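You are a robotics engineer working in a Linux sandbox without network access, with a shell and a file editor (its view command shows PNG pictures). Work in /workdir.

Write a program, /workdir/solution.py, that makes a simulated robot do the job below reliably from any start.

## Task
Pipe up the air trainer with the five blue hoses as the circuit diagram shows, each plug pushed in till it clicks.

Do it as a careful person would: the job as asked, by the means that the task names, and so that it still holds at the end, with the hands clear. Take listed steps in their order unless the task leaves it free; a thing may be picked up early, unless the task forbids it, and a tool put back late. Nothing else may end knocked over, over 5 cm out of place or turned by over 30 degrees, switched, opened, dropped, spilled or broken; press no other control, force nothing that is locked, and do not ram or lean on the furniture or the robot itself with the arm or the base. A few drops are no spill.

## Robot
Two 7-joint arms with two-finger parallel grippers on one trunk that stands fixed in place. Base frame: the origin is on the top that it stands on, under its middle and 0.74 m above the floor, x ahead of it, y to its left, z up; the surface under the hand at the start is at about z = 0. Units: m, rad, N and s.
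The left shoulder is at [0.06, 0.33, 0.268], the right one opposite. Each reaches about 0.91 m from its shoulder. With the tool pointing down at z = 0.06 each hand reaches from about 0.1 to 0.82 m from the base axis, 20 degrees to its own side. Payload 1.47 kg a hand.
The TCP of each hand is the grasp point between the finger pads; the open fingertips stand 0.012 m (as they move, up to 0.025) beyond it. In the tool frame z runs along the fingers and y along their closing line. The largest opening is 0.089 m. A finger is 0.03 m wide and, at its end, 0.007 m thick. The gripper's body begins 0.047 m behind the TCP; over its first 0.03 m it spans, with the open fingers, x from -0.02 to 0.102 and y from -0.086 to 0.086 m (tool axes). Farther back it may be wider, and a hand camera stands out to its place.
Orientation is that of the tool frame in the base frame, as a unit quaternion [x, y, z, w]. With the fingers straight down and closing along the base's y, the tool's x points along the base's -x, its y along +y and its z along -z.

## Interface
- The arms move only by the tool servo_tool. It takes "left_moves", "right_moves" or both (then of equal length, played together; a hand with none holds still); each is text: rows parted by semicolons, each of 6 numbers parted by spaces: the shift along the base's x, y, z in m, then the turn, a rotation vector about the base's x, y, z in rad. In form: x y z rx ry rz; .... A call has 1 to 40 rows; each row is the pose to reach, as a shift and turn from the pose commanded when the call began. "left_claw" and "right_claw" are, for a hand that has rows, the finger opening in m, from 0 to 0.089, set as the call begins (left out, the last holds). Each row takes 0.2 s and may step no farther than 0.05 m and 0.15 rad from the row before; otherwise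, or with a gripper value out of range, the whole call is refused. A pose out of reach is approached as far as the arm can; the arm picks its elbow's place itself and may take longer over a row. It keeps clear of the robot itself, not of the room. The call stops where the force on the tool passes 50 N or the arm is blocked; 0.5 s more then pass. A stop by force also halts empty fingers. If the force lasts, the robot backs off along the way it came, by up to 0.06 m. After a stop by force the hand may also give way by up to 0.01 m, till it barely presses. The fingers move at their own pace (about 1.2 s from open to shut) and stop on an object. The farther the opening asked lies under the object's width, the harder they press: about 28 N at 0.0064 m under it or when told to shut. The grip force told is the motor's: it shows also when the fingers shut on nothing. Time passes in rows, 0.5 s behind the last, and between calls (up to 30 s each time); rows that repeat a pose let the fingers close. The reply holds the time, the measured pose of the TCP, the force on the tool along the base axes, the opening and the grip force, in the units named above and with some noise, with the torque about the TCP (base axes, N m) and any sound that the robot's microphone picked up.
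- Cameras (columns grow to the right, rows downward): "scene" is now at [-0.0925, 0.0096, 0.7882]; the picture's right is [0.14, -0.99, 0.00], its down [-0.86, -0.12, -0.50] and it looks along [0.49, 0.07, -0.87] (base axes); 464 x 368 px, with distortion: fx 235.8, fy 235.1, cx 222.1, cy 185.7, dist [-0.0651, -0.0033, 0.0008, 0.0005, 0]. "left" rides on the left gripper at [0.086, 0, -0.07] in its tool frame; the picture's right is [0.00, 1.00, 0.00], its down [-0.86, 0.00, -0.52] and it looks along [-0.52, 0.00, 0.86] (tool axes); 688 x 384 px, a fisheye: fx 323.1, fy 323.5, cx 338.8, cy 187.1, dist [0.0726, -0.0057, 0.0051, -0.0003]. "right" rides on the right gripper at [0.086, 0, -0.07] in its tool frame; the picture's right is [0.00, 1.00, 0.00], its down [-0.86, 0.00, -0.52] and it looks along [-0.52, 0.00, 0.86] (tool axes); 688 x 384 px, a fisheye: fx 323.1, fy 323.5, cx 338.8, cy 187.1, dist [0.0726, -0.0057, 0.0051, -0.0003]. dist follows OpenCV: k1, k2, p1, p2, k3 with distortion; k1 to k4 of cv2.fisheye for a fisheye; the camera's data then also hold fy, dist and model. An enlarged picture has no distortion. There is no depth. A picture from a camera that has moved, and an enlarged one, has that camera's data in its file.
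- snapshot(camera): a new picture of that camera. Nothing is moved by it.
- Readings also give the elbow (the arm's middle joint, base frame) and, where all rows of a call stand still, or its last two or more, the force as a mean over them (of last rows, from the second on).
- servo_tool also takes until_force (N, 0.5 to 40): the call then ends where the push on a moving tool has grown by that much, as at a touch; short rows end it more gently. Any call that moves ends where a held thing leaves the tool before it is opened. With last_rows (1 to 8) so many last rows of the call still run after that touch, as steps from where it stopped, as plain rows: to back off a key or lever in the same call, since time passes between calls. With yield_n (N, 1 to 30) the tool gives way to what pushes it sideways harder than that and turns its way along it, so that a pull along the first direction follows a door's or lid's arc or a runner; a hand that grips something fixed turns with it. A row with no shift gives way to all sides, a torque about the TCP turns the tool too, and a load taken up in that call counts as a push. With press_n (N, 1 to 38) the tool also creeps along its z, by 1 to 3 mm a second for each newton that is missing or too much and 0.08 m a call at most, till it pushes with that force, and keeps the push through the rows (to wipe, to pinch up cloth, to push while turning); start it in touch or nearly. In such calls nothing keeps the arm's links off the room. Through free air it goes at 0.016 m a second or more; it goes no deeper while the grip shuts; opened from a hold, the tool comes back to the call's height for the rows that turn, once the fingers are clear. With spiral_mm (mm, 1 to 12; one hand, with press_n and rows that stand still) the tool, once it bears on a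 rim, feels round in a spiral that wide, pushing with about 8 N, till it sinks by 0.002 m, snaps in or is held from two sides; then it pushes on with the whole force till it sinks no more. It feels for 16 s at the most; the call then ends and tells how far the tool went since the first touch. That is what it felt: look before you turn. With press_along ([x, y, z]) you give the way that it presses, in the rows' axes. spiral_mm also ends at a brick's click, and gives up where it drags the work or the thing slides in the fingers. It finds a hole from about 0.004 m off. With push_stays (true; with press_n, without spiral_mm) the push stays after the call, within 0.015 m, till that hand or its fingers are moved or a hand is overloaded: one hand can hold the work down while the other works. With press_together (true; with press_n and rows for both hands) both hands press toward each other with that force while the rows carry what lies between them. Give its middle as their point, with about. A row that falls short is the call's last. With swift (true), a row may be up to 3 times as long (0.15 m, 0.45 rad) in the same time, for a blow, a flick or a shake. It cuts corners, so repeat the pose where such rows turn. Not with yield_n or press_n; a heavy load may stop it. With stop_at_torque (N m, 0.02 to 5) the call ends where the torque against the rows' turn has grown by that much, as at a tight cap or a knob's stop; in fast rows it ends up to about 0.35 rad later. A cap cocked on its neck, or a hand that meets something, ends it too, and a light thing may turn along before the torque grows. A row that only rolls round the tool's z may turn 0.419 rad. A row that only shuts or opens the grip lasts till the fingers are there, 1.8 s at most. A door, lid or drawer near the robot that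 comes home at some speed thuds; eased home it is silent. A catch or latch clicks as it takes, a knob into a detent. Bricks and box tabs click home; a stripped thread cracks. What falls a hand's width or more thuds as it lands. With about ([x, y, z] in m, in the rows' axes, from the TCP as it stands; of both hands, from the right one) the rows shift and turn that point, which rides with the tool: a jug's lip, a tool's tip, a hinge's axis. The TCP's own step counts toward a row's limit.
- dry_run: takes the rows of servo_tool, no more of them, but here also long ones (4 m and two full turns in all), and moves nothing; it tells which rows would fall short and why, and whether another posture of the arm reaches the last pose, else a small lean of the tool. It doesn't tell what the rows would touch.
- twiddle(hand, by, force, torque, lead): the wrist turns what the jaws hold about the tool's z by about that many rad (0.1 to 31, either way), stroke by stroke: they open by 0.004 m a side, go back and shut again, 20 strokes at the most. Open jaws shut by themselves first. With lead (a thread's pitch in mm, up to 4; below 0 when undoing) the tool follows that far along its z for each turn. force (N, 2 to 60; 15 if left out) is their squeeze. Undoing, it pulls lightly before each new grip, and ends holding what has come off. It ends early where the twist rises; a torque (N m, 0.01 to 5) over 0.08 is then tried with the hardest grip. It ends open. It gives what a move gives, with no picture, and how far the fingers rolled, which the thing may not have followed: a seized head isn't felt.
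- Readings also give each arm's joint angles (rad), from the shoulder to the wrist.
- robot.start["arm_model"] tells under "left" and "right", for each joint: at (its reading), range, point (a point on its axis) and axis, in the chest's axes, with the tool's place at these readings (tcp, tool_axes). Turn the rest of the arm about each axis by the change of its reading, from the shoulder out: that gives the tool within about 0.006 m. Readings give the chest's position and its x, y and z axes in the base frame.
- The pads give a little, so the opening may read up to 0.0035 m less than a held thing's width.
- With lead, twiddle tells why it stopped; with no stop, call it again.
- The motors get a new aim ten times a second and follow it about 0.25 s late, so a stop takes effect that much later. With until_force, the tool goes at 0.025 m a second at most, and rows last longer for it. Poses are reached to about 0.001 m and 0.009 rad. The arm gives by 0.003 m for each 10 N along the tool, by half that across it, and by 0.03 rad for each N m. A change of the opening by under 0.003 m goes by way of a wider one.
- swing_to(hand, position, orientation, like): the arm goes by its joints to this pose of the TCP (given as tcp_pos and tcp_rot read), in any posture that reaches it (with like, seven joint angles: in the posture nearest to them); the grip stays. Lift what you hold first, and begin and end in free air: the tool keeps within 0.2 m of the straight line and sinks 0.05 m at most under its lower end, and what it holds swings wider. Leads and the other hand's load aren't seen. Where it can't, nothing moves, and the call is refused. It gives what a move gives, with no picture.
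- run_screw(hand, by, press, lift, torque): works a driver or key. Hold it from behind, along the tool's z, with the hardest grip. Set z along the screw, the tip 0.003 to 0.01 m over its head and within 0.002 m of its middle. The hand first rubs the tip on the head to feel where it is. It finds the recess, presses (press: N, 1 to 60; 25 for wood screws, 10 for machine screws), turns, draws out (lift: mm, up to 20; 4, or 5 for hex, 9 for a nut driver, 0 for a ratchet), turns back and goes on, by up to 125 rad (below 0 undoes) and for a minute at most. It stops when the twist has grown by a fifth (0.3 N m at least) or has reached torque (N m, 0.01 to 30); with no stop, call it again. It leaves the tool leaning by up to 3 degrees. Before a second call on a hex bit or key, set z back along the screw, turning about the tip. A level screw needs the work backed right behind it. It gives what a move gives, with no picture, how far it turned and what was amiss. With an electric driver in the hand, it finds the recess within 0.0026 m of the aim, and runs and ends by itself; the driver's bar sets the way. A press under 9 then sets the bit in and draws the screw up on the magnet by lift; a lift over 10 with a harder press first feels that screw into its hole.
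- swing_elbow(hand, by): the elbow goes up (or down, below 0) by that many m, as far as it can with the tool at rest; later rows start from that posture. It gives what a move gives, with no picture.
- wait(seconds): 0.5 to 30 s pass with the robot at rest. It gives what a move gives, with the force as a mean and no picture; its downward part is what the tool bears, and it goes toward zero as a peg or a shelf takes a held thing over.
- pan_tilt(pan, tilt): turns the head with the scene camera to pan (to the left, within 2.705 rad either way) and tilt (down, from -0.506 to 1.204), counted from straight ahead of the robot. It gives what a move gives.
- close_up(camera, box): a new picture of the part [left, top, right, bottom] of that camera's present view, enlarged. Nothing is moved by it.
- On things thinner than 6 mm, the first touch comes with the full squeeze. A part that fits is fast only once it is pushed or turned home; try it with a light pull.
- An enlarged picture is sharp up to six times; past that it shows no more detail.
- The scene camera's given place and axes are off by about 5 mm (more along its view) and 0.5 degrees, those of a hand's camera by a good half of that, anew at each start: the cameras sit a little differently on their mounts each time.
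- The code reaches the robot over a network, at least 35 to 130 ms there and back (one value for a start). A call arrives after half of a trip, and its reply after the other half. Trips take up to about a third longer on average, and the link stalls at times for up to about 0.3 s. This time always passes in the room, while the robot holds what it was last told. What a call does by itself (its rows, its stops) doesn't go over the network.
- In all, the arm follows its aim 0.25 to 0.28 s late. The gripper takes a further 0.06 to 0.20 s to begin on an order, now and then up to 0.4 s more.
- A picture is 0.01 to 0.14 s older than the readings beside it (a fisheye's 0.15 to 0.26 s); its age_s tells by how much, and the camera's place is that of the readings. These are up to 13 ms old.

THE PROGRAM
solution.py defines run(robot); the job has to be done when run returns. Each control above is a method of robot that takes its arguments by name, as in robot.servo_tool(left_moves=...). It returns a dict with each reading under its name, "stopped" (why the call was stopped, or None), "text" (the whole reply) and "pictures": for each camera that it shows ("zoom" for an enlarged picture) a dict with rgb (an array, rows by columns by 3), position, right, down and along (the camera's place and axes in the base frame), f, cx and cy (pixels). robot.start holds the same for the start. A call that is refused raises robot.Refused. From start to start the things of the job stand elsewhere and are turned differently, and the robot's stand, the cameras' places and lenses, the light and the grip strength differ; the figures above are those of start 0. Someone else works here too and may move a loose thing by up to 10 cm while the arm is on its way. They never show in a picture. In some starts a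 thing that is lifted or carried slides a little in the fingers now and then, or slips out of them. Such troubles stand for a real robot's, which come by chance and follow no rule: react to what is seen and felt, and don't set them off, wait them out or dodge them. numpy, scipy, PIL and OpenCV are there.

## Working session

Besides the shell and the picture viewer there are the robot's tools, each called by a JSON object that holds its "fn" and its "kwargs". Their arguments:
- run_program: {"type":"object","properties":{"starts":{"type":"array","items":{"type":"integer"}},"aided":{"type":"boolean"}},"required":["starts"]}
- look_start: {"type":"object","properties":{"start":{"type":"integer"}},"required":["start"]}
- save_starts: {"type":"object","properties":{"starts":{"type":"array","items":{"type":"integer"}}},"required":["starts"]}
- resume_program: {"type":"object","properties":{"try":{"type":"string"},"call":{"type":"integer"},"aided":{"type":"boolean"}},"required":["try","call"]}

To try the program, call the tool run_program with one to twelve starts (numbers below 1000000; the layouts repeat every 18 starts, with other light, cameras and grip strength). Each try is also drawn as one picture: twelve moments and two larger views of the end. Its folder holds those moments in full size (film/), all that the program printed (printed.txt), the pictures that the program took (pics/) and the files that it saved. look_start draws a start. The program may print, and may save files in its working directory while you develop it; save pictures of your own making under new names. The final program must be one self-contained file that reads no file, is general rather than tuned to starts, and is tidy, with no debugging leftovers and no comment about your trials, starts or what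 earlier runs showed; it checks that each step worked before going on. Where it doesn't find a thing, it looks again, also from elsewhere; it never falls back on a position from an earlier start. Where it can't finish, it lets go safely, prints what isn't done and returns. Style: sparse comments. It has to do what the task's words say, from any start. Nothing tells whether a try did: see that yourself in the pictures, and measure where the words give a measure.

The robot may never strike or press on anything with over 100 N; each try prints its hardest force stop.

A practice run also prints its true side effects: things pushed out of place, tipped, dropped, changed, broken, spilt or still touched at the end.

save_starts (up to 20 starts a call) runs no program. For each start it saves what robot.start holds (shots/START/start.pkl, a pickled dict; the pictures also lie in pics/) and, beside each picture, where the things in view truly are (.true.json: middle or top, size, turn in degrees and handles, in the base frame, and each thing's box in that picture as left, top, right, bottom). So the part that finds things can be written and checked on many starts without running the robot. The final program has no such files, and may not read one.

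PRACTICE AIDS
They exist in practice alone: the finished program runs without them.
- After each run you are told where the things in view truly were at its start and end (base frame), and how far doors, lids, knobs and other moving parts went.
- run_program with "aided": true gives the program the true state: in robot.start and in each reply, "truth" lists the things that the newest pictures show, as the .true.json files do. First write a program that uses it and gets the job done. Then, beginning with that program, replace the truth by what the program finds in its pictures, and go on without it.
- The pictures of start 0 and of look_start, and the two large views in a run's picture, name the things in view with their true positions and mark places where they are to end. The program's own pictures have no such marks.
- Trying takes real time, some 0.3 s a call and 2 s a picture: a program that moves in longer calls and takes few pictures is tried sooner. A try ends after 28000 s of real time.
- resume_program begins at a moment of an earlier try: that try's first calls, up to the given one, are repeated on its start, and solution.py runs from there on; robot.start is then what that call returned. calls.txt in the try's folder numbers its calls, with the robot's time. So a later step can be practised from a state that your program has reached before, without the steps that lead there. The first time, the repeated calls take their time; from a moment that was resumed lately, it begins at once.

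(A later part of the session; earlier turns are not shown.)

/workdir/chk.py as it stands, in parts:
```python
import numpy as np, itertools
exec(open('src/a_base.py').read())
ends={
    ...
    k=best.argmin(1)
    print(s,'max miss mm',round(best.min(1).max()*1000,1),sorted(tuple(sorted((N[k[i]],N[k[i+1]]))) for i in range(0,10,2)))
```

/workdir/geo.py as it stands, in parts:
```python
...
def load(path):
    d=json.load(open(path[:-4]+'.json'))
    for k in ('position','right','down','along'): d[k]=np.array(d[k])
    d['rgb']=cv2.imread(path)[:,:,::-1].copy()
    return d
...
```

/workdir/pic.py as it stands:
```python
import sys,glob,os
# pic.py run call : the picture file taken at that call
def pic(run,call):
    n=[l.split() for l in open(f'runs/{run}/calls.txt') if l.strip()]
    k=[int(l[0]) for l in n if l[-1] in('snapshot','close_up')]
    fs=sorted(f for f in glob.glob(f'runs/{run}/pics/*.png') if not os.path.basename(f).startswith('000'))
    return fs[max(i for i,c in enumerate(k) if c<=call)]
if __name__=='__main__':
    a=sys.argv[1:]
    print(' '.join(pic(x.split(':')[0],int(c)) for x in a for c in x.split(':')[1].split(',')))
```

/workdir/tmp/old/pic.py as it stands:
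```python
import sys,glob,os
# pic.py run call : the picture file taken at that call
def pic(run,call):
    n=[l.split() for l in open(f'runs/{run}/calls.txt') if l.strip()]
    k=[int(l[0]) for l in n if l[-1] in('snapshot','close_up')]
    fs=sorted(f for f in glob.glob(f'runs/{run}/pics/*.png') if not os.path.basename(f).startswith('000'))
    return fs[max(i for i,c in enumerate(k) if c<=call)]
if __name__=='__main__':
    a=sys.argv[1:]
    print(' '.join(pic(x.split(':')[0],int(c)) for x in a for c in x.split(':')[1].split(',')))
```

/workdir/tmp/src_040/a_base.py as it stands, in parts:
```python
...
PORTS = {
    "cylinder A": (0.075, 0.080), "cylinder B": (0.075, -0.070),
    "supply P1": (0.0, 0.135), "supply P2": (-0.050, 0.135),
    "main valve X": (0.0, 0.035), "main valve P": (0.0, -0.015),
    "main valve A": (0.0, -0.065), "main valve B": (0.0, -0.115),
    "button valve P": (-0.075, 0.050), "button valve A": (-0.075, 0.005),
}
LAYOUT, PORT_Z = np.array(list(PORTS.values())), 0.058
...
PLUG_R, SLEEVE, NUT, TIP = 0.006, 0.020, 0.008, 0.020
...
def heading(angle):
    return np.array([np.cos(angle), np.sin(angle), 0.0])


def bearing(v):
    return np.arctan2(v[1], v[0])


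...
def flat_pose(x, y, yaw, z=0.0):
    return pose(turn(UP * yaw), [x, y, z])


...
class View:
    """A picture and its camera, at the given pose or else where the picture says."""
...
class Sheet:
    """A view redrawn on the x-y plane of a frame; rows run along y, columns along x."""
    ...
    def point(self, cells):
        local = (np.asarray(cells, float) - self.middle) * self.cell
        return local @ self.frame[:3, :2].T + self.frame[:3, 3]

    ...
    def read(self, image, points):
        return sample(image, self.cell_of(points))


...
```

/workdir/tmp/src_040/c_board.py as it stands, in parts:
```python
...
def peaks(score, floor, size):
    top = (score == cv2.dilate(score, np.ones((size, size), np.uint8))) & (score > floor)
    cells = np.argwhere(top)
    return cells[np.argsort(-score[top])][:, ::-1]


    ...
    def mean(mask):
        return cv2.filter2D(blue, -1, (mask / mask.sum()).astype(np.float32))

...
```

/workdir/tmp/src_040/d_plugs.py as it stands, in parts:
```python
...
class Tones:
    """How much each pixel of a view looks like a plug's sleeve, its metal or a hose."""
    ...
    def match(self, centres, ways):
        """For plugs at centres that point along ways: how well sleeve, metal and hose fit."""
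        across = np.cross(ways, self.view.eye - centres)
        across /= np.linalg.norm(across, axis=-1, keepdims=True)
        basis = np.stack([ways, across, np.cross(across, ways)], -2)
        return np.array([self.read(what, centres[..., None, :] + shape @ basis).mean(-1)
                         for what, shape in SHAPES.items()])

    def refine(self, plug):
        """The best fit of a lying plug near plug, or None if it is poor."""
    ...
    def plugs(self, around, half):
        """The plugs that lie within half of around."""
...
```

```bash
cd /workdir; cat > chk3.py <<'E'
import numpy as np, itertools, sys
exec(open('src/a_base.py').read())
ends=eval(open(sys.argv[1]).read())
N=[n.replace('cylinder ','cyl').replace('supply ','').replace('main valve ','m').replace('button valve ','b') for n in PORTS]; M=LAYOUT@[1,1j]
for s,e in ends.items():
    p=np.reshape(e,(10,2))@[1,1j]
    best=min(((np.abs(((M-M.mean())*np.exp(1j*a)+p.mean())[None]-p[:,None]),a) for a in np.arange(-0.6,0.6,0.002)),key=lambda d:d[0].min(1).sum())[0]
    k=best.argmin(1)
    print(s,'max miss mm',round(best.min(1).max()*1000,1),sorted('-'.join(sorted((N[k[i]],N[k[i+1]]))) for i in range(0,10,2)))
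E
cat > tmp/e41.txt <<'E'
{504:[.418,.078,.356,.017,.344,.065,.383,.224,.255,.116,.321,.163,.249,.248,.244,.16,.332,.114,.297,.26],
505:[.185,-.099,.271,-.08,.319,.062,.201,-.051,.217,-.004,.266,.138,.167,.082,.218,.154,.153,.039,.233,.043],
506:[.34,-.108,.404,-.047,.33,-.058,.373,.099,.319,-.009,.287,.137,.238,.126,.232,.038,.308,.039,.241,-.006],
507:[.379,-.073,.306,-.121,.373,.077,.304,-.071,.296,.129,.302,-.021,.3,.029,.226,-.004,.246,.127,.225,.041],
508:[.291,-.152,.351,-.001,.295,-.202,.366,-.15,.205,-.045,.221,.042,.281,-.053,.209,-.09,.286,-.103,.271,.047],
509:[.214,-.161,.299,-.14,.344,.003,.229,-.113,.244,-.066,.289,.078,.241,.092,.192,.019,.178,-.024,.259,-.018],
510:[.291,-.168,.364,-.119,.289,-.117,.357,.031,.286,-.067,.279,.082,.229,.08,.208,-.006,.284,-.018,.21,-.051],
511:[.187,-.106,.269,-.074,.294,.074,.196,-.056,.23,.141,.204,-.007,.18,.149,.141,.07,.134,.025,.213,.042],
512:[.282,.125,.227,-.029,.234,-.078,.302,-.024,.221,.021,.201,.17,.151,.163,.138,.076,.144,.031,.214,.071],
513:[.216,-.064,.299,-.034,.226,-.015,.326,.114,.244,.083,.165,.067,.235,.034,.262,.181,.173,.111,.213,.191],
514:[.341,-.06,.401,.005,.327,-.012,.359,.148,.223,.078,.223,.166,.299,.084,.236,.034,.313,.036,.271,.18],
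515:[.275,-.109,.189,-.127,.206,-.08,.326,.031,.223,-.033,.274,.108,.227,.125,.174,.054,.24,.014,.159,.011]}
E
python3 chk3.py tmp/e41.txt; ls runs/041_start513/pics | head -14
```

```text
504 max miss mm 0.5 ['P1-mP', 'P2-bP', 'bA-mX', 'cylA-mA', 'cylB-mB']
505 max miss mm 0.5 ['P1-mP', 'P2-bP', 'bA-mX', 'cylA-mA', 'cylB-mB']
506 max miss mm 1.1 ['P1-mP', 'P2-bP', 'bA-mX', 'cylA-mA', 'cylB-mB']
507 max miss mm 0.5 ['P1-mP', 'P2-bP', 'bA-mX', 'cylA-mA', 'cylB-mB']
508 max miss mm 0.5 ['P1-mP', 'P2-bP', 'bA-mX', 'cylA-mA', 'cylB-mB']
509 max miss mm 0.6 ['P1-mP', 'P2-bP', 'bA-mX', 'cylA-mA', 'cylB-mB']
510 max miss mm 0.6 ['P1-mP', 'P2-bP', 'bA-mX', 'cylA-mA', 'cylB-mB']
511 max miss mm 0.5 ['P1-mP', 'P2-bP', 'bA-mX', 'cylA-mA', 'cylB-mB']
512 max miss mm 0.5 ['P1-mP', 'P2-bP', 'bA-mX', 'cylA-mA', 'cylB-mB']
513 max miss mm 0.9 ['P1-mP', 'P2-bP', 'bA-mX', 'cylA-mA', 'cylB-mB']
514 max miss mm 0.8 ['P1-mP', 'P2-bP', 'bA-mX', 'cylA-mA', 'cylB-mB']
515 max miss mm 1.1 ['P1-mP', 'P2-bP', 'bA-mX', 'cylA-mA', 'cylB-mB']
000_left.json
000_left.png
000_right.json
000_right.png
000_scene.json
000_scene.png
004_scene.json
004_scene.png
007_scene.json
007_scene.png
008_scene.json
008_scene.png
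009_zoom.json
009_zoom.png
```

{"fn": "run_program", "kwargs": {"starts": [516,517,518,519,520,521,7006,31415,88888,123457,500002,999997]}}

```text
start 516: the program ran to its end; ended at 1105 s after 541 calls; force stops 0; side effects: none; picture: runs/042_start516/film.png
truly, at the start (base frame, m): air hose middle [0.463, 0.453, 0.003]; hose plug middle [0.359, 0.461, 0.006], turned 76.0 degrees; hose plug middle [0.368, 0.496, 0.006], turned -105.0 degrees; air hose middle [0.37, 0.394, 0.003]; hose plug middle [0.268, 0.419, 0.006], turned 67.0 degrees; hose plug middle [0.283, 0.452, 0.006], turned -114.0 degrees; air hose middle [0.291, -0.494, 0.005]; hose plug middle [0.186, -0.515, 0.006], turned -88.0 degrees; hose plug middle [0.194, -0.436, 0.006], turned -111.0 degrees; air hose middle [0.281, -0.531, 0.003]; hose plug middle [0.211, -0.605, 0.006], turned 121.0 degrees; hose plug middle [0.178, -0.568, 0.006], turned -61.0 degrees; air hose middle [0.569, -0.502, 0.003]; hose plug middle [0.504, -0.421, 0.006], turned 29.0 degrees; hose plug middle [0.535, -0.404, 0.006], turned -151.0 degrees; circuit diagram middle [0.607, 0.006, 0.133], turned -88.0 degrees
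truly, at the end (base frame, m): air hose middle [0.327, -0.152, 0.068]; hose plug middle [0.381, -0.117, 0.066], turned 133.0 degrees; hose plug middle [0.297, -0.141, 0.066], turned 45.0 degrees; air hose middle [0.364, -0.019, 0.072]; hose plug middle [0.421, 0.028, 0.066], turned -168.0 degrees; hose plug middle [0.31, -0.092, 0.066], turned -80.0 degrees; air hose middle [0.356, 0.034, 0.075]; hose plug middle [0.323, -0.044, 0.066], turned -106.0 degrees; hose plug middle [0.363, 0.101, 0.066], turned 51.0 degrees; air hose middle [0.283, 0.031, 0.069]; hose plug middle [0.336, 0.004, 0.066], turned 91.0 degrees; hose plug middle [0.256, -0.005, 0.066], turned 137.0 degrees; air hose middle [0.308, 0.075, 0.071]; hose plug middle [0.268, 0.038, 0.066], turned -105.0 degrees; hose plug middle [0.314, 0.114, 0.066], turned 46.0 degrees
truly, parts that move: red air button slides from 0 (shut) to 3 (open) mm: -0 at the start, -0 to -0 on the way, -0 at the end
All five hoses have clicked in at both ends.

start 517: the program ran to its end; ended at 1301 s after 635 calls; force stops 0; side effects: none; picture: runs/042_start517/film.png
truly, at the start (base frame, m): air hose middle [0.539, 0.578, 0.003]; hose plug middle [0.435, 0.57, 0.006], turned 84.0 degrees; hose plug middle [0.438, 0.606, 0.006], turned -96.0 degrees; air hose middle [0.467, 0.475, 0.003]; hose plug middle [0.363, 0.483, 0.006], turned 76.0 degrees; hose plug middle [0.372, 0.518, 0.006], turned -104.0 degrees; air hose middle [0.373, -0.443, 0.003]; hose plug middle [0.27, -0.457, 0.006], turned 88.0 degrees; hose plug middle [0.272, -0.421, 0.006], turned -92.0 degrees; air hose middle [0.475, -0.472, 0.004]; hose plug middle [0.383, -0.525, 0.006], turned 110.0 degrees; hose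 plug middle [0.374, -0.487, 0.006], turned 104.0 degrees; air hose middle [0.612, -0.323, 0.003]; hose plug middle [0.588, -0.221, 0.006], turned 4.0 degrees; hose plug middle [0.624, -0.219, 0.006], turned -176.0 degrees; red air button middle [0.24, 0.04, 0.052], slid to -0.0 (shut 0.0, open 0.003)
truly, at the end (base frame, m): air hose middle [0.339, -0.051, 0.092]; hose plug middle [0.392, 0.008, 0.066], turned -75.0 degrees; hose plug middle [0.311, -0.026, 0.066], turned 112.0 degrees; air hose middle [0.342, 0.144, 0.087]; hose plug middle [0.346, 0.222, 0.066], turned -157.0 degrees; hose plug middle [0.325, 0.073, 0.066], turned -98.0 degrees; air hose middle [0.279, 0.152, 0.096]; hose plug middle [0.332, 0.123, 0.066], turned 92.0 degrees; hose plug middle [0.254, 0.104, 0.066], turned 142.0 degrees; air hose middle [0.282, 0.158, 0.071]; hose plug middle [0.297, 0.229, 0.066], turned 27.0 degrees; hose plug middle [0.26, 0.148, 0.066], turned 143.0 degrees; air hose middle [0.344, 0.111, 0.112]; hose plug middle [0.318, 0.024, 0.066], turned -68.0 degrees; hose plug middle [0.413, 0.157, 0.066], turned -133.0 degrees
truly, parts that move: red air button slides from 0 (shut) to 3 (open) mm: -0 at the start, -0 to -0 on the way, -0 at the end
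Trying again: the plug has turned in the fingers.
Trying again: the left hand ended 0.002 m and 0.00 rad short (stopped in row 7 (left hand): the held thing left the tool; the commanded pose is now the measured one).
Trying again: the left hand ended 0.230 m and 0.02 rad short (stopped in row 8 (left hand): the held thing left the tool; the commanded pose is now the measured one).
All five hoses have clicked in at both ends.

start 518: the program ran to its end; ended at 1210 s after 625 calls; force stops 0; side effects: none; picture: runs/042_start518/film.png
truly, at the start (base frame, m): air hose middle [0.337, 0.362, 0.003]; hose plug middle [0.239, 0.397, 0.006], turned 61.0 degrees; hose plug middle [0.257, 0.428, 0.006], turned -119.0 degrees; air hose middle [0.517, 0.363, 0.003]; hose plug middle [0.414, 0.344, 0.007], turned -140.0 degrees; hose plug middle [0.414, 0.38, 0.006], turned -90.0 degrees; air hose middle [0.334, -0.597, 0.004]; hose plug middle [0.23, -0.619, 0.006], turned 86.0 degrees; hose plug middle [0.233, -0.583, 0.006], turned -94.0 degrees; air hose middle [0.416, -0.616, 0.003]; hose plug middle [0.331, -0.676, 0.006], turned 116.0 degrees; hose plug middle [0.315, -0.643, 0.006], turned -63.0 degrees; air hose middle [0.546, -0.438, 0.003]; hose plug middle [0.513, -0.339, 0.006], turned 9.0 degrees; hose plug middle [0.548, -0.333, 0.006], turned -172.0 degrees; circuit diagram middle [0.616, -0.058, 0.133], turned -89.0 degrees
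truly, at the end (base frame, m): air hose middle [0.332, -0.27, 0.08]; hose plug middle [0.386, -0.204, 0.066], turned -41.0 degrees; hose plug middle [0.315, -0.255, 0.066], turned 150.0 degrees; air hose middle [0.367, -0.157, 0.083]; hose plug middle [0.311, -0.205, 0.066], turned -62.0 degrees; hose plug middle [0.375, -0.055, 0.066], turned 125.0 degrees; air hose middle [0.261, -0.042, 0.085]; hose plug middle [0.227, -0.096, 0.066], turned -115.0 degrees; hose plug middle [0.246, -0.009, 0.066], turned 40.0 degrees; air hose middle [0.249, -0.094, 0.069]; hose plug middle [0.303, -0.105, 0.066], turned 93.0 degrees; hose plug middle [0.231, -0.141, 0.066], turned 156.0 degrees; air hose middle [0.324, -0.067, 0.088]; hose plug middle [0.307, -0.155, 0.066], turned -115.0 degrees; hose plug middle [0.296, -0.006, 0.066], turned 57.0 degrees; red air button middle [0.231, -0.206, 0.052], slid to -0.0 (shut 0.0, open 0.003)
truly, parts that move: red air button slides from 0 (shut) to 3 (open) mm: -0 at the start, -0 to -0 on the way, -0 at the end
Trying again: the left hand has no free way to [0.28 0.23 0.28].
Trying again: the right hand ended 0.002 m and 0.01 rad short (stopped in row 7 (right hand): the held thing left the tool; the commanded pose is now the measured one).
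Trying again: the left arm was stopped (stopped (left hand): the held thing left the tool; the commanded pose is now the measured one).
All five hoses have clicked in at both ends.

start 519: the program ran to its end; ended at 1096 s after 550 calls; force stops 0; side effects: none; picture: runs/042_start519/film.png
truly, at the start (base frame, m): air hose middle [0.461, 0.489, 0.003]; hose plug middle [0.357, 0.475, 0.006], turned 88.0 degrees; hose plug middle [0.359, 0.511, 0.006], turned -93.0 degrees; air hose middle [0.388, 0.414, 0.003]; hose plug middle [0.285, 0.428, 0.006], turned 73.0 degrees; hose plug middle [0.296, 0.462, 0.006], turned -107.0 degrees; air hose middle [0.332, -0.484, 0.003]; hose plug middle [0.23, -0.505, 0.006], turned 91.0 degrees; hose plug middle [0.229, -0.469, 0.006], turned -89.0 degrees; air hose middle [0.395, -0.571, 0.003]; hose plug middle [0.29, -0.571, 0.006], turned 80.0 degrees; hose plug middle [0.296, -0.535, 0.006], turned -100.0 degrees; air hose middle [0.479, -0.363, 0.003]; hose plug middle [0.448, -0.263, 0.006], turned 8.0 degrees; hose plug middle [0.484, -0.258, 0.006], turned -173.0 degrees; circuit diagram middle [0.553, 0.061, 0.133], turned -89.0 degrees
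truly, at the end (base frame, m): air hose middle [0.332, -0.021, 0.084]; hose plug middle [0.279, -0.074, 0.066], turned -57.0 degrees; hose plug middle [0.326, 0.082, 0.066], turned 158.0 degrees; air hose middle [0.316, -0.122, 0.067]; hose plug middle [0.288, -0.123, 0.066], turned -79.0 degrees; hose plug middle [0.354, -0.065, 0.066], turned -46.0 degrees; air hose middle [0.16, 0.048, 0.073]; hose plug middle [0.193, 0.113, 0.066], turned 39.0 degrees; hose plug middle [0.184, 0.025, 0.066], turned 160.0 degrees; air hose middle [0.193, 0.045, 0.118]; hose plug middle [0.26, 0.025, 0.066], turned -107.0 degrees; hose plug middle [0.192, -0.019, 0.066], turned 90.0 degrees; air hose middle [0.25, 0.022, 0.097]; hose plug middle [0.242, 0.123, 0.066], turned 51.0 degrees; hose plug middle [0.27, -0.025, 0.066], turned 159.0 degrees
truly, parts that move: red air button slides from 0 (shut) to 3 (open) mm: -0 at the start, -0 to -0 on the way, -0 at the end
All five hoses have clicked in at both ends.

start 520: the program ran to its end; ended at 1442 s after 669 calls; force stops 0; side effects: none; picture: runs/042_start520/film.png
truly, at the start (base frame, m): air hose middle [0.415, 0.602, 0.003]; hose plug middle [0.317, 0.566, 0.006], turned 101.0 degrees; hose plug middle [0.31, 0.601, 0.006], turned -79.0 degrees; air hose middle [0.467, 0.458, 0.003]; hose plug middle [0.365, 0.478, 0.006], turned 69.0 degrees; hose plug middle [0.378, 0.512, 0.006], turned -111.0 degrees; air hose middle [0.347, -0.381, 0.003]; hose plug middle [0.264, -0.444, 0.006], turned 117.0 degrees; hose plug middle [0.247, -0.412, 0.006], turned -63.0 degrees; air hose middle [0.359, -0.537, 0.003]; hose plug middle [0.255, -0.53, 0.006], turned 76.0 degrees; hose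 plug middle [0.263, -0.495, 0.006], turned -104.0 degrees; air hose middle [0.485, -0.332, 0.003]; hose plug middle [0.497, -0.228, 0.006], turned -16.0 degrees; hose plug middle [0.532, -0.238, 0.006], turned 164.0 degrees; air trainer middle [0.29, 0.04, 0.029], turned -86.0 degrees
truly, at the end (base frame, m): air hose middle [0.314, -0.088, 0.078]; hose plug middle [0.369, -0.025, 0.066], turned -58.0 degrees; hose plug middle [0.297, -0.075, 0.066], turned 153.0 degrees; air hose middle [0.257, 0.073, 0.122]; hose plug middle [0.28, 0.174, 0.066], turned -87.0 degrees; hose plug middle [0.291, 0.025, 0.066], turned -81.0 degrees; air hose middle [0.27, 0.079, 0.084]; hose plug middle [0.287, 0.075, 0.066], turned 53.0 degrees; hose plug middle [0.214, 0.04, 0.067], turned 156.0 degrees; air hose middle [0.241, 0.128, 0.07]; hose plug middle [0.211, 0.084, 0.066], turned -94.0 degrees; hose plug middle [0.23, 0.171, 0.066], turned 33.0 degrees; air hose middle [0.352, 0.03, 0.087]; hose plug middle [0.359, 0.125, 0.066], turned -29.0 degrees; hose plug middle [0.294, -0.025, 0.066], turned 53.0 degrees
truly, parts that move: red air button slides from 0 (shut) to 3 (open) mm: -0 at the start, -0 to -0 on the way, -0 at the end
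Trying again: the plug did not click into main valve X.
All five hoses have clicked in at both ends.

start 521: the program ran to its end; ended at 1252 s after 579 calls; force stops 0; side effects: none; picture: runs/042_start521/film.png
truly, at the start (base frame, m): air hose middle [0.335, 0.557, 0.003]; hose plug middle [0.241, 0.513, 0.006], turned -76.0 degrees; hose plug middle [0.231, 0.547, 0.006], turned -75.0 degrees; air hose middle [0.253, 0.492, 0.003]; hose plug middle [0.168, 0.49, 0.006], turned 113.0 degrees; hose plug middle [0.154, 0.523, 0.006], turned -66.0 degrees; air hose middle [0.228, -0.409, 0.003]; hose plug middle [0.131, -0.447, 0.006], turned 101.0 degrees; hose plug middle [0.124, -0.411, 0.006], turned -79.0 degrees; air hose middle [0.369, -0.532, 0.003]; hose plug middle [0.277, -0.58, 0.006], turned 107.0 degrees; hose plug middle [0.266, -0.545, 0.006], turned -73.0 degrees; air hose middle [0.475, -0.406, 0.003]; hose plug middle [0.456, -0.304, 0.006], turned 1.0 degrees; hose plug middle [0.492, -0.303, 0.006], turned -180.0 degrees; circuit diagram middle [0.504, 0.006, 0.133], turned -88.0 degrees
truly, at the end (base frame, m): air hose middle [0.216, -0.008, 0.098]; hose plug middle [0.199, -0.109, 0.066], turned 118.0 degrees; hose plug middle [0.263, 0.042, 0.066], turned 4.0 degrees; air hose middle [0.201, -0.139, 0.105]; hose plug middle [0.204, -0.159, 0.066], turned 2.0 degrees; hose plug middle [0.274, -0.108, 0.066], turned 134.0 degrees; air hose middle [0.211, 0.024, 0.084]; hose plug middle [0.195, -0.059, 0.066], turned -141.0 degrees; hose plug middle [0.184, 0.091, 0.066], turned 50.0 degrees; air hose middle [0.137, 0.03, 0.07]; hose plug middle [0.134, 0.087, 0.066], turned 85.0 degrees; hose plug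 middle [0.116, 0.0, 0.066], turned 148.0 degrees; air hose middle [0.128, 0.019, 0.104]; hose plug middle [0.119, -0.045, 0.066], turned -146.0 degrees; hose plug middle [0.191, -0.009, 0.066], turned 64.0 degrees
truly, parts that move: red air button slides from 0 (shut) to 3 (open) mm: -0 at the start, -0 to -0 on the way, -0 at the end
All five hoses have clicked in at both ends.

start 7006: the program ran to its end; ended at 1298 s after 658 calls; force stops 0; side effects: none; picture: runs/042_start7006/film.png
truly, at the start (base frame, m): air hose middle [0.408, 0.445, 0.003]; hose plug middle [0.308, 0.419, 0.006], turned -83.0 degrees; hose plug middle [0.304, 0.456, 0.006], turned -86.0 degrees; air hose middle [0.366, 0.394, 0.004]; hose plug middle [0.274, 0.344, 0.006], turned 109.0 degrees; hose plug middle [0.263, 0.378, 0.006], turned -69.0 degrees; air hose middle [0.234, -0.582, 0.004]; hose plug middle [0.14, -0.611, 0.006], turned 112.0 degrees; hose plug middle [0.127, -0.578, 0.006], turned -68.0 degrees; air hose middle [0.314, -0.533, 0.003]; hose plug middle [0.226, -0.59, 0.006], turned 114.0 degrees; hose plug middle [0.212, -0.557, 0.006], turned -67.0 degrees; air hose middle [0.491, -0.488, 0.003]; hose plug middle [0.5, -0.384, 0.006], turned -15.0 degrees; hose plug middle [0.535, -0.393, 0.006], turned 165.0 degrees; circuit diagram middle [0.551, -0.126, 0.133], turned -95.0 degrees
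truly, at the end (base frame, m): air hose middle [0.346, -0.102, 0.086]; hose plug middle [0.351, -0.001, 0.066], turned -26.0 degrees; hose plug middle [0.291, -0.152, 0.066], turned 110.0 degrees; air hose middle [0.371, 0.382, 0.02]; hose plug middle [0.271, 0.375, 0.006], turned -83.0 degrees; hose plug middle [0.271, 0.388, 0.005], turned -89.0 degrees; air hose middle [0.232, 0.001, 0.075]; hose plug middle [0.205, -0.045, 0.066], turned -146.0 degrees; hose plug middle [0.221, 0.042, 0.066], turned 46.0 degrees; air hose middle [0.22, -0.024, 0.096]; hose plug middle [0.209, -0.09, 0.066], turned 155.0 degrees; hose plug middle [0.281, -0.053, 0.066], turned 87.0 degrees; air hose middle [0.27, -0.053, 0.096]; hose plug middle [0.271, 0.046, 0.066], turned 35.0 degrees; hose plug middle [0.286, -0.103, 0.066], turned 130.0 degrees; red air button middle [0.211, -0.155, 0.052], slid to -0.0 (shut 0.0, open 0.003)
truly, parts that move: red air button slides from 0 (shut) to 3 (open) mm: -0 at the start, -0 to -0 on the way, -0 at the end
Trying again: no loose hose lies within reach.
Trying again: no loose hose lies within reach.
Trying again: no loose hose lies within reach.
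Not done: no loose hose lies within reach. Without a plug: cylinder B, main valve B.

start 31415: the program ran to its end; ended at 1244 s after 589 calls; force stops 0; side effects: none; picture: runs/042_start31415/film.png
truly, at the start (base frame, m): air hose middle [0.438, 0.543, 0.003]; hose plug middle [0.335, 0.527, 0.006], turned 89.0 degrees; hose plug middle [0.335, 0.563, 0.006], turned -91.0 degrees; air hose middle [0.421, 0.468, 0.003]; hose plug middle [0.32, 0.444, 0.006], turned 94.0 degrees; hose plug middle [0.318, 0.48, 0.006], turned -86.0 degrees; air hose middle [0.233, -0.552, 0.003]; hose plug middle [0.13, -0.538, 0.006], turned 72.0 degrees; hose plug middle [0.141, -0.503, 0.006], turned -108.0 degrees; air hose middle [0.415, -0.599, 0.002]; hose plug middle [0.315, -0.585, 0.006], turned 80.0 degrees; hose plug middle [0.32, -0.548, 0.006], turned 72.0 degrees; air hose middle [0.52, -0.367, 0.003]; hose plug middle [0.497, -0.265, 0.006], turned 3.0 degrees; hose plug middle [0.533, -0.264, 0.006], turned -178.0 degrees; circuit diagram middle [0.56, -0.001, 0.133], turned -91.0 degrees
truly, at the end (base frame, m): air hose middle [0.249, -0.194, 0.084]; hose plug middle [0.214, -0.161, 0.066], turned -47.0 degrees; hose plug middle [0.299, -0.14, 0.066], turned 140.0 degrees; air hose middle [0.305, -0.081, 0.08]; hose plug middle [0.229, -0.113, 0.066], turned -46.0 degrees; hose plug middle [0.344, 0.003, 0.066], turned 129.0 degrees; air hose middle [0.215, 0.016, 0.085]; hose plug middle [0.259, -0.018, 0.066], turned 74.0 degrees; hose plug middle [0.179, -0.024, 0.066], turned 134.0 degrees; air hose middle [0.236, 0.076, 0.085]; hose plug middle [0.241, 0.092, 0.066], turned -128.0 degrees; hose plug middle [0.192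, 0.019, 0.066], turned 65.0 degrees; air hose middle [0.268, -0.004, 0.086]; hose plug middle [0.289, 0.077, 0.066], turned 56.0 degrees; hose plug middle [0.244, -0.066, 0.066], turned 103.0 degrees
truly, parts that move: red air button slides from 0 (shut) to 3 (open) mm: -0 at the start, -0 to -0 on the way, -0 at the end
All five hoses have clicked in at both ends.

start 88888: the program ran to its end; ended at 1217 s after 613 calls; force stops 0; side effects: none; picture: runs/042_start88888/film.png
truly, at the start (base frame, m): air hose middle [0.409, 0.445, 0.003]; hose plug middle [0.308, 0.419, 0.006], turned -83.0 degrees; hose plug middle [0.304, 0.456, 0.006], turned -86.0 degrees; air hose middle [0.366, 0.394, 0.004]; hose plug middle [0.274, 0.344, 0.006], turned 109.0 degrees; hose plug middle [0.263, 0.378, 0.006], turned -69.0 degrees; air hose middle [0.233, -0.582, 0.004]; hose plug middle [0.14, -0.611, 0.006], turned 112.0 degrees; hose plug middle [0.126, -0.578, 0.006], turned -68.0 degrees; air hose middle [0.313, -0.533, 0.003]; hose plug middle [0.226, -0.59, 0.006], turned 114.0 degrees; hose plug middle [0.212, -0.557, 0.006], turned -67.0 degrees; air hose middle [0.491, -0.488, 0.003]; circuit diagram middle [0.551, -0.127, 0.133], turned -95.0 degrees; air trainer middle [0.284, -0.088, 0.029], turned -84.0 degrees; red air button middle [0.21, -0.155, 0.052], slid to -0.0 (shut 0.0, open 0.003)
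truly, at the end (base frame, m): air hose middle [0.346, -0.105, 0.086]; hose plug middle [0.291, -0.152, 0.066], turned -69.0 degrees; hose plug middle [0.351, -0.001, 0.066], turned 157.0 degrees; air hose middle [0.325, -0.206, 0.067]; hose plug middle [0.295, -0.202, 0.066], turned -113.0 degrees; hose plug middle [0.366, -0.15, 0.066], turned -80.0 degrees; air hose middle [0.217, -0.031, 0.072]; hose plug middle [0.221, 0.042, 0.066], turned 45.0 degrees; hose plug middle [0.205, -0.045, 0.066], turned 155.0 degrees; air hose middle [0.209, -0.03, 0.112]; hose plug middle [0.209, -0.09, 0.066], turned -145.0 degrees; hose plug middle [0.281, -0.053, 0.066], turned 87.0 degrees; air hose middle [0.293, -0.02, 0.074]; hose plug middle [0.286, -0.103, 0.066], turned -84.0 degrees; hose plug middle [0.271, 0.047, 0.066], turned 34.0 degrees; red air button middle [0.211, -0.155, 0.052], slid to -0.0 (shut 0.0, open 0.003)
truly, parts that move: red air button slides from 0 (shut) to 3 (open) mm: -0 at the start, -0 to -0 on the way, -0 at the end
All five hoses have clicked in at both ends.

start 123457: the program ran to its end; ended at 1195 s after 580 calls; force stops 0; side effects: none; picture: runs/042_start123457/film.png
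truly, at the start (base frame, m): air hose middle [0.539, 0.578, 0.003]; hose plug middle [0.435, 0.57, 0.006], turned 84.0 degrees; hose plug middle [0.438, 0.606, 0.006], turned -96.0 degrees; air hose middle [0.467, 0.475, 0.003]; hose plug middle [0.363, 0.483, 0.006], turned 76.0 degrees; hose plug middle [0.372, 0.518, 0.006], turned -104.0 degrees; air hose middle [0.373, -0.443, 0.003]; hose plug middle [0.27, -0.457, 0.006], turned 88.0 degrees; hose plug middle [0.272, -0.421, 0.006], turned -92.0 degrees; air hose middle [0.475, -0.472, 0.004]; hose plug middle [0.383, -0.525, 0.006], turned 110.0 degrees; hose plug middle [0.374, -0.487, 0.006], turned 104.0 degrees; air hose middle [0.612, -0.323, 0.003]; hose plug middle [0.588, -0.221, 0.006], turned 4.0 degrees; hose plug middle [0.624, -0.219, 0.006], turned -176.0 degrees; air trainer middle [0.327, 0.088, 0.029], turned -98.0 degrees
truly, at the end (base frame, m): air hose middle [0.324, -0.041, 0.078]; hose plug middle [0.312, -0.026, 0.066], turned -64.0 degrees; hose plug middle [0.392, 0.009, 0.066], turned 112.0 degrees; air hose middle [0.363, 0.113, 0.086]; hose plug middle [0.413, 0.157, 0.066], turned 175.0 degrees; hose plug middle [0.318, 0.024, 0.066], turned -74.0 degrees; air hose middle [0.27, 0.149, 0.081]; hose plug middle [0.254, 0.104, 0.066], turned -38.0 degrees; hose plug middle [0.332, 0.123, 0.066], turned -88.0 degrees; air hose middle [0.28, 0.157, 0.072]; hose plug middle [0.297, 0.229, 0.067], turned 27.0 degrees; hose plug middle [0.26, 0.148, 0.066], turned 144.0 degrees; air hose middle [0.351, 0.152, 0.073]; hose plug middle [0.325, 0.073, 0.066], turned -98.0 degrees; hose plug middle [0.346, 0.222, 0.066], turned 34.0 degrees
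truly, parts that move: red air button slides from 0 (shut) to 3 (open) mm: -0 at the start, -0 to -0 on the way, -0 at the end
Trying again: the right hand ended 0.194 m and 0.01 rad short (stopped in row 9 (right hand): the held thing left the tool; the commanded pose is now the measured one).
All five hoses have clicked in at both ends.

start 500002: the program ran to its end; ended at 1555 s after 724 calls; force stops 0; side effects: none; picture: runs/042_start500002/film.png
truly, at the start (base frame, m): air hose middle [0.415, 0.602, 0.003]; hose plug middle [0.317, 0.566, 0.006], turned 101.0 degrees; hose plug middle [0.31, 0.601, 0.006], turned -79.0 degrees; air hose middle [0.467, 0.458, 0.003]; hose plug middle [0.365, 0.478, 0.006], turned 69.0 degrees; hose plug middle [0.378, 0.512, 0.006], turned -111.0 degrees; air hose middle [0.347, -0.381, 0.003]; hose plug middle [0.264, -0.444, 0.006], turned 117.0 degrees; hose plug middle [0.247, -0.412, 0.006], turned -63.0 degrees; air hose middle [0.359, -0.537, 0.003]; hose plug middle [0.255, -0.53, 0.006], turned 76.0 degrees; hose plug middle [0.263, -0.495, 0.006], turned -104.0 degrees; air hose middle [0.485, -0.332, 0.003]; hose plug middle [0.497, -0.228, 0.006], turned -16.0 degrees; hose plug middle [0.532, -0.238, 0.006], turned 164.0 degrees; air trainer middle [0.29, 0.04, 0.029], turned -86.0 degrees
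truly, at the end (base frame, m): air hose middle [0.314, -0.089, 0.079]; hose plug middle [0.297, -0.075, 0.066], turned -27.0 degrees; hose plug middle [0.369, -0.025, 0.066], turned 122.0 degrees; air hose middle [0.267, 0.081, 0.124]; hose plug middle [0.28, 0.174, 0.066], turned -115.0 degrees; hose plug middle [0.291, 0.025, 0.066], turned -87.0 degrees; air hose middle [0.339, 0.053, 0.082]; hose plug middle [0.294, -0.025, 0.066], turned -89.0 degrees; hose plug middle [0.359, 0.125, 0.066], turned 57.0 degrees; air hose middle [0.223, 0.083, 0.085]; hose plug middle [0.23, 0.171, 0.066], turned 33.0 degrees; hose plug middle [0.211, 0.085, 0.066], turned 155.0 degrees; air hose middle [0.259, 0.081, 0.1]; hose plug middle [0.287, 0.075, 0.066], turned 79.0 degrees; hose plug middle [0.215, 0.04, 0.066], turned -174.0 degrees
truly, parts that move: red air button slides from 0 (shut) to 3 (open) mm: -0 at the start, -0 to -0 on the way, -0 at the end
Trying again: the right hand ended 0.177 m and 0.02 rad short (stopped in row 10 (right hand): the held thing left the tool; the commanded pose is now the measured one).
Trying again: the right hand ended 0.216 m and 0.02 rad short (stopped in row 8 (right hand): the held thing left the tool; the commanded pose is now the measured one).
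Trying again: the left hand ended 0.196 m and 0.01 rad short (stopped in row 9 (left hand): the held thing left the tool; the commanded pose is now the measured one).
Trying again: the right hand ended 0.002 m and 0.00 rad short (stopped in row 7 (right hand): the held thing left the tool; the commanded pose is now the measured one).
All five hoses have clicked in at both ends.

start 999997: the program ran to its end; ended at 1254 s after 607 calls; force stops 0; side effects: none; picture: runs/042_start999997/film.png
truly, at the start (base frame, m): air hose middle [0.221, 0.47, 0.003]; hose plug middle [0.128, 0.518, 0.006], turned 55.0 degrees; hose plug middle [0.15, 0.547, 0.006], turned 52.0 degrees; air hose middle [0.273, 0.466, 0.005]; hose plug middle [0.18, 0.424, 0.006], turned -75.0 degrees; hose plug middle [0.167, 0.454, 0.006], turned 90.0 degrees; air hose middle [0.184, -0.449, 0.003]; hose plug middle [0.08, -0.459, 0.006], turned 86.0 degrees; hose plug middle [0.083, -0.423, 0.006], turned -94.0 degrees; air hose middle [0.185, -0.579, 0.003]; hose plug middle [0.08, -0.584, 0.006], turned 83.0 degrees; hose plug middle [0.085, -0.548, 0.006], turned -97.0 degrees; air hose middle [0.461, -0.398, 0.003]; hose plug middle [0.453, -0.295, 0.006], turned -5.0 degrees; hose plug middle [0.489, -0.298, 0.006], turned 174.0 degrees; circuit diagram middle [0.503, -0.039, 0.133], turned -88.0 degrees
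truly, at the end (base frame, m): air hose middle [0.215, -0.136, 0.093]; hose plug middle [0.187, -0.106, 0.066], turned -72.0 degrees; hose plug middle [0.269, -0.074, 0.066], turned 117.0 degrees; air hose middle [0.238, 0.035, 0.085]; hose plug middle [0.295, 0.074, 0.066], turned -159.0 degrees; hose plug middle [0.196, -0.056, 0.066], turned -57.0 degrees; air hose middle [0.202, 0.049, 0.101]; hose plug middle [0.204, -0.007, 0.066], turned -69.0 degrees; hose plug middle [0.23, 0.141, 0.066], turned -147.0 degrees; air hose middle [0.145, 0.076, 0.088]; hose plug middle [0.18, 0.149, 0.066], turned 27.0 degrees; hose plug middle [0.142, 0.07, 0.066], turned 143.0 degrees; air hose middle [0.16, 0.086, 0.108]; hose plug middle [0.134, 0.025, 0.066], turned -162.0 degrees; hose plug middle [0.213, 0.042, 0.066], turned 65.0 degrees
truly, parts that move: red air button slides from 0 (shut) to 3 (open) mm: -0 at the start, -0 to -0 on the way, -0 at the end
Trying again: the left hand ended 0.202 m and 0.01 rad short (stopped in row 9 (left hand): the held thing left the tool; the commanded pose is now the measured one).
All five hoses have clicked in at both ends.
```

```bash
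cd /workdir; ls runs/042_start7006/pics/*left.png | sed 's/.*\///' | xargs; cat mont.py; python3 - <<'E'
import json,glob
for f in sorted(glob.glob('runs/042_start7006/pics/*left.json')):
    d=json.load(open(f))
    if abs(d['position'][2]-0.38)<0.01 and d['along'][2]<-0.99: print(f,d['position'])
E
```

```text
000_left.png 047_left.png 106_left.png 160_left.png 212_left.png 256_left.png 328_left.png 377_left.png 402_left.png 500_left.png 503_left.png 506_left.png 523_left.png 526_left.png 529_left.png 532_left.png 538_left.png 566_left.png 570_left.png 573_left.png 589_left.png 592_left.png 595_left.png 598_left.png 604_left.png 632_left.png 635_left.png 638_left.png 655_left.png 658_left.png 661_left.png 664_left.png 670_left.png 698_left.png 701_left.png 704_left.png
import sys,cv2,numpy as np
# mont.py cols width files...
cols,w=int(sys.argv[1]),int(sys.argv[2])
ims=[]
for f in sys.argv[3:]:
    im=cv2.imread(f); im=cv2.resize(im,(w,int(im.shape[0]*w/im.shape[1])),interpolation=cv2.INTER_AREA)
    cv2.putText(im,'/'.join(f.split('/')[1::2]),(4,14),0,0.45,(0,255,255)); ims.append(im)
rows=[]
for i in range(0,len(ims),cols):
    r=ims[i:i+cols]; h=max(x.shape[0] for x in r)
    r=[np.pad(x,((0,h-x.shape[0]),(0,0),(0,0))) for x in r]+[np.zeros((h,w,3),np.uint8)]*(cols-len(r))
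    rows.append(np.hstack(r))
cv2.imwrite('tmp/a.png',np.vstack(rows))
runs/042_start7006/pics/047_left.json [0.2802, 0.2569, 0.3797]
runs/042_start7006/pics/160_left.json [0.28, 0.256, 0.3794]
runs/042_start7006/pics/256_left.json [0.2799, 0.2569, 0.3794]
runs/042_start7006/pics/377_left.json [0.2795, 0.257, 0.3793]
runs/042_start7006/pics/402_left.json [0.2799, 0.2566, 0.3796]
runs/042_start7006/pics/500_left.json [0.2801, 0.2564, 0.3793]
runs/042_start7006/pics/503_left.json [0.5003, 0.1764, 0.3793]
runs/042_start7006/pics/506_left.json [0.2798, 0.2564, 0.3794]
runs/042_start7006/pics/566_left.json [0.2793, 0.2567, 0.3793]
runs/042_start7006/pics/570_left.json [0.5003, 0.177, 0.3797]
runs/042_start7006/pics/573_left.json [0.28, 0.2566, 0.3795]
runs/042_start7006/pics/632_left.json [0.2801, 0.2566, 0.3791]
runs/042_start7006/pics/635_left.json [0.4994, 0.1768, 0.3794]
runs/042_start7006/pics/638_left.json [0.2798, 0.2568, 0.3791]
runs/042_start7006/pics/698_left.json [0.2791, 0.2573, 0.3792]
runs/042_start7006/pics/701_left.json [0.4992, 0.1763, 0.3791]
runs/042_start7006/pics/704_left.json [0.28, 0.2572, 0.3796]
```

```bash
cd /workdir; python3 mont.py 2 688 runs/042_start7006/pics/{377,402,500,503}_left.png
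```

```text
(no output)
```

View /workdir/tmp/a.png

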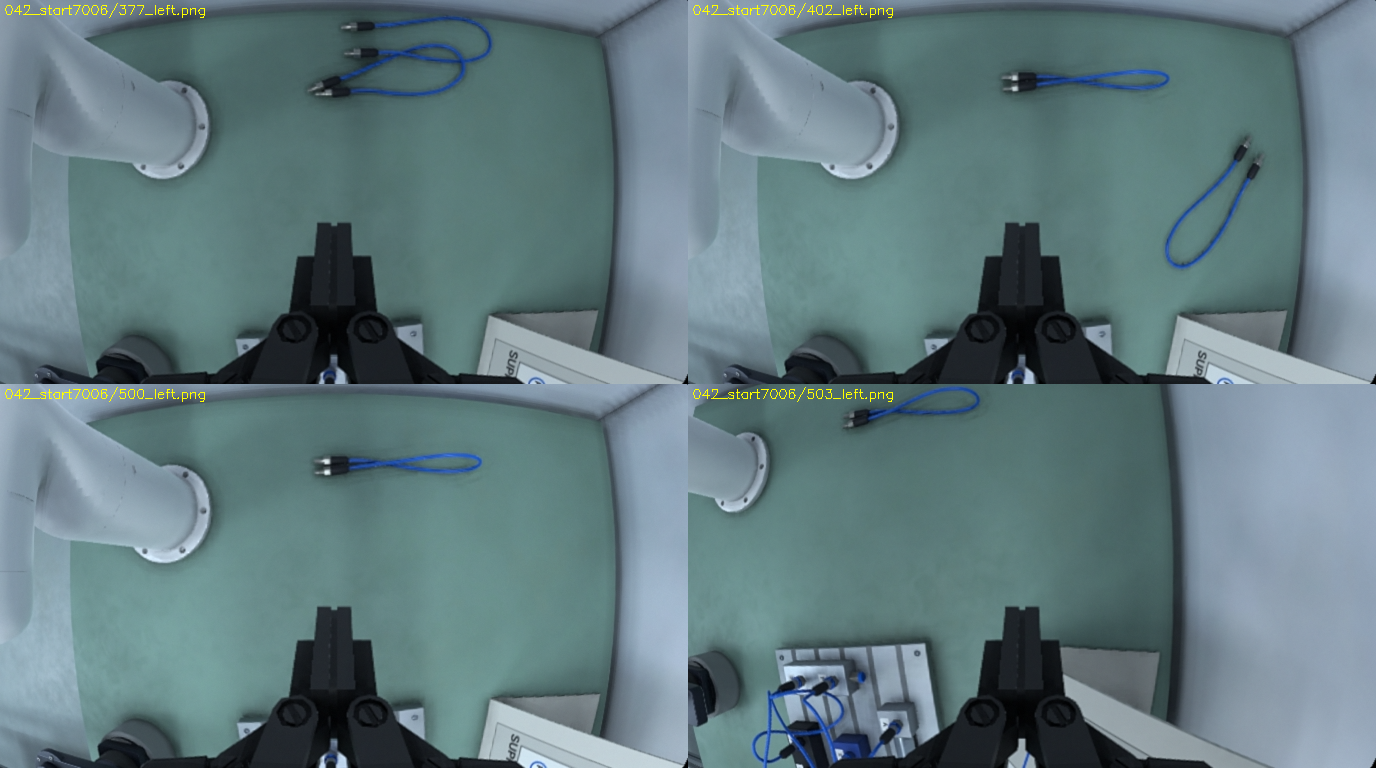

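```bash
cd /workdir; cat > t39.py <<'E'
exec(open('sim0.py').read())
np.set_printoptions(precision=3,suppress=True,linewidth=200)
for n in (402,500,503):
    self=Tones(View(load(f'runs/042_start7006/pics/{n}_left.png')))
    print(n,[p[:2,3] for p in self.plugs((0.33,0.26),(0.4,0.28))])
    sheet = Sheet(self.view, flat_pose(0.3,0.38, 0, PLUG_R), (0.08,0.08), 0.001)
    dark, hose = (self.read(what, sheet.points).astype(np.float32) * sheet.seen for what in ("sleeve", "hose"))
    blobs = cv2.GaussianBlur(dark, (0, 0), 4) - cv2.GaussianBlur(dark, (0, 0), 12)
    er=cv2.erode(cv2.blur(dark, (5, 5)), np.ones((21, 21)))
    print('  bulky',er.max(),[cv2.erode(cv2.blur(dark, (5, 5)), np.ones((k, k))).max() for k in (25,29,33)])
    ways = np.array([heading(a) for a in np.linspace(-np.pi, np.pi, 36, endpoint=False)])
    for spot in sheet.point(peaks(blobs, 0.25, 11)[:30]):
        centres = spot + ways * SLEEVE / 2
        fits = np.prod(self.match(centres, ways), axis=0); best=np.argmax(fits)
        p=self.refine(flat_pose(*centres[best, :2], bearing(ways[best])))
        print('  ',spot,fits[best],None if p is None else p[:2,3])
E
python3 t39.py; ls runs | tail -60 | xargs; du -sh runs
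```

```text
402 [array([0.565, 0.307]), array([0.585, 0.283]), array([ 0.273, -0.004])]
  bulky 0.35390863 [np.float32(0.03183475), np.float32(0.0), np.float32(0.0)]
   [0.279 0.381 0.006] 0.4747563 None
500 [array([ 0.263, -0.004])]
  bulky 0.44854146 [np.float32(0.03393866), np.float32(0.0), np.float32(0.0)]
   [0.279 0.381 0.006] 0.48290476 None
503 [array([0.215, 0.022]), array([0.176, 0.029]), array([0.27, 0.06]), array([0.269, 0.023])]
  bulky 0.5033063 [np.float32(0.1179219), np.float32(0.0027561598), np.float32(0.0)]
   [0.278 0.379 0.006] 0.2111627 [0.273 0.384]
034_start130 035_start112 036_start112 037_start112 038_start102 038_start112 038_start118 038_start122 038_start125 038_start130 038_start131 038_start133 038_start134 038_start148 038_start166 038_start94 039_start184 039_start186 039_start192 039_start194 039_start202 039_start212 039_start220 039_start238 039_start256 039_start274 040_start230 040_start248 040_start292 040_start310 040_start328 040_start346 040_start364 040_start382 040_start400 040_start418 041_start504 041_start505 041_start506 041_start507 041_start508 041_start509 041_start510 041_start511 041_start512 041_start513 041_start514 041_start515 042_start123457 042_start31415 042_start500002 042_start516 042_start517 042_start518 042_start519 042_start520 042_start521 042_start7006 042_start88888 042_start999997
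7.6G	runs
```

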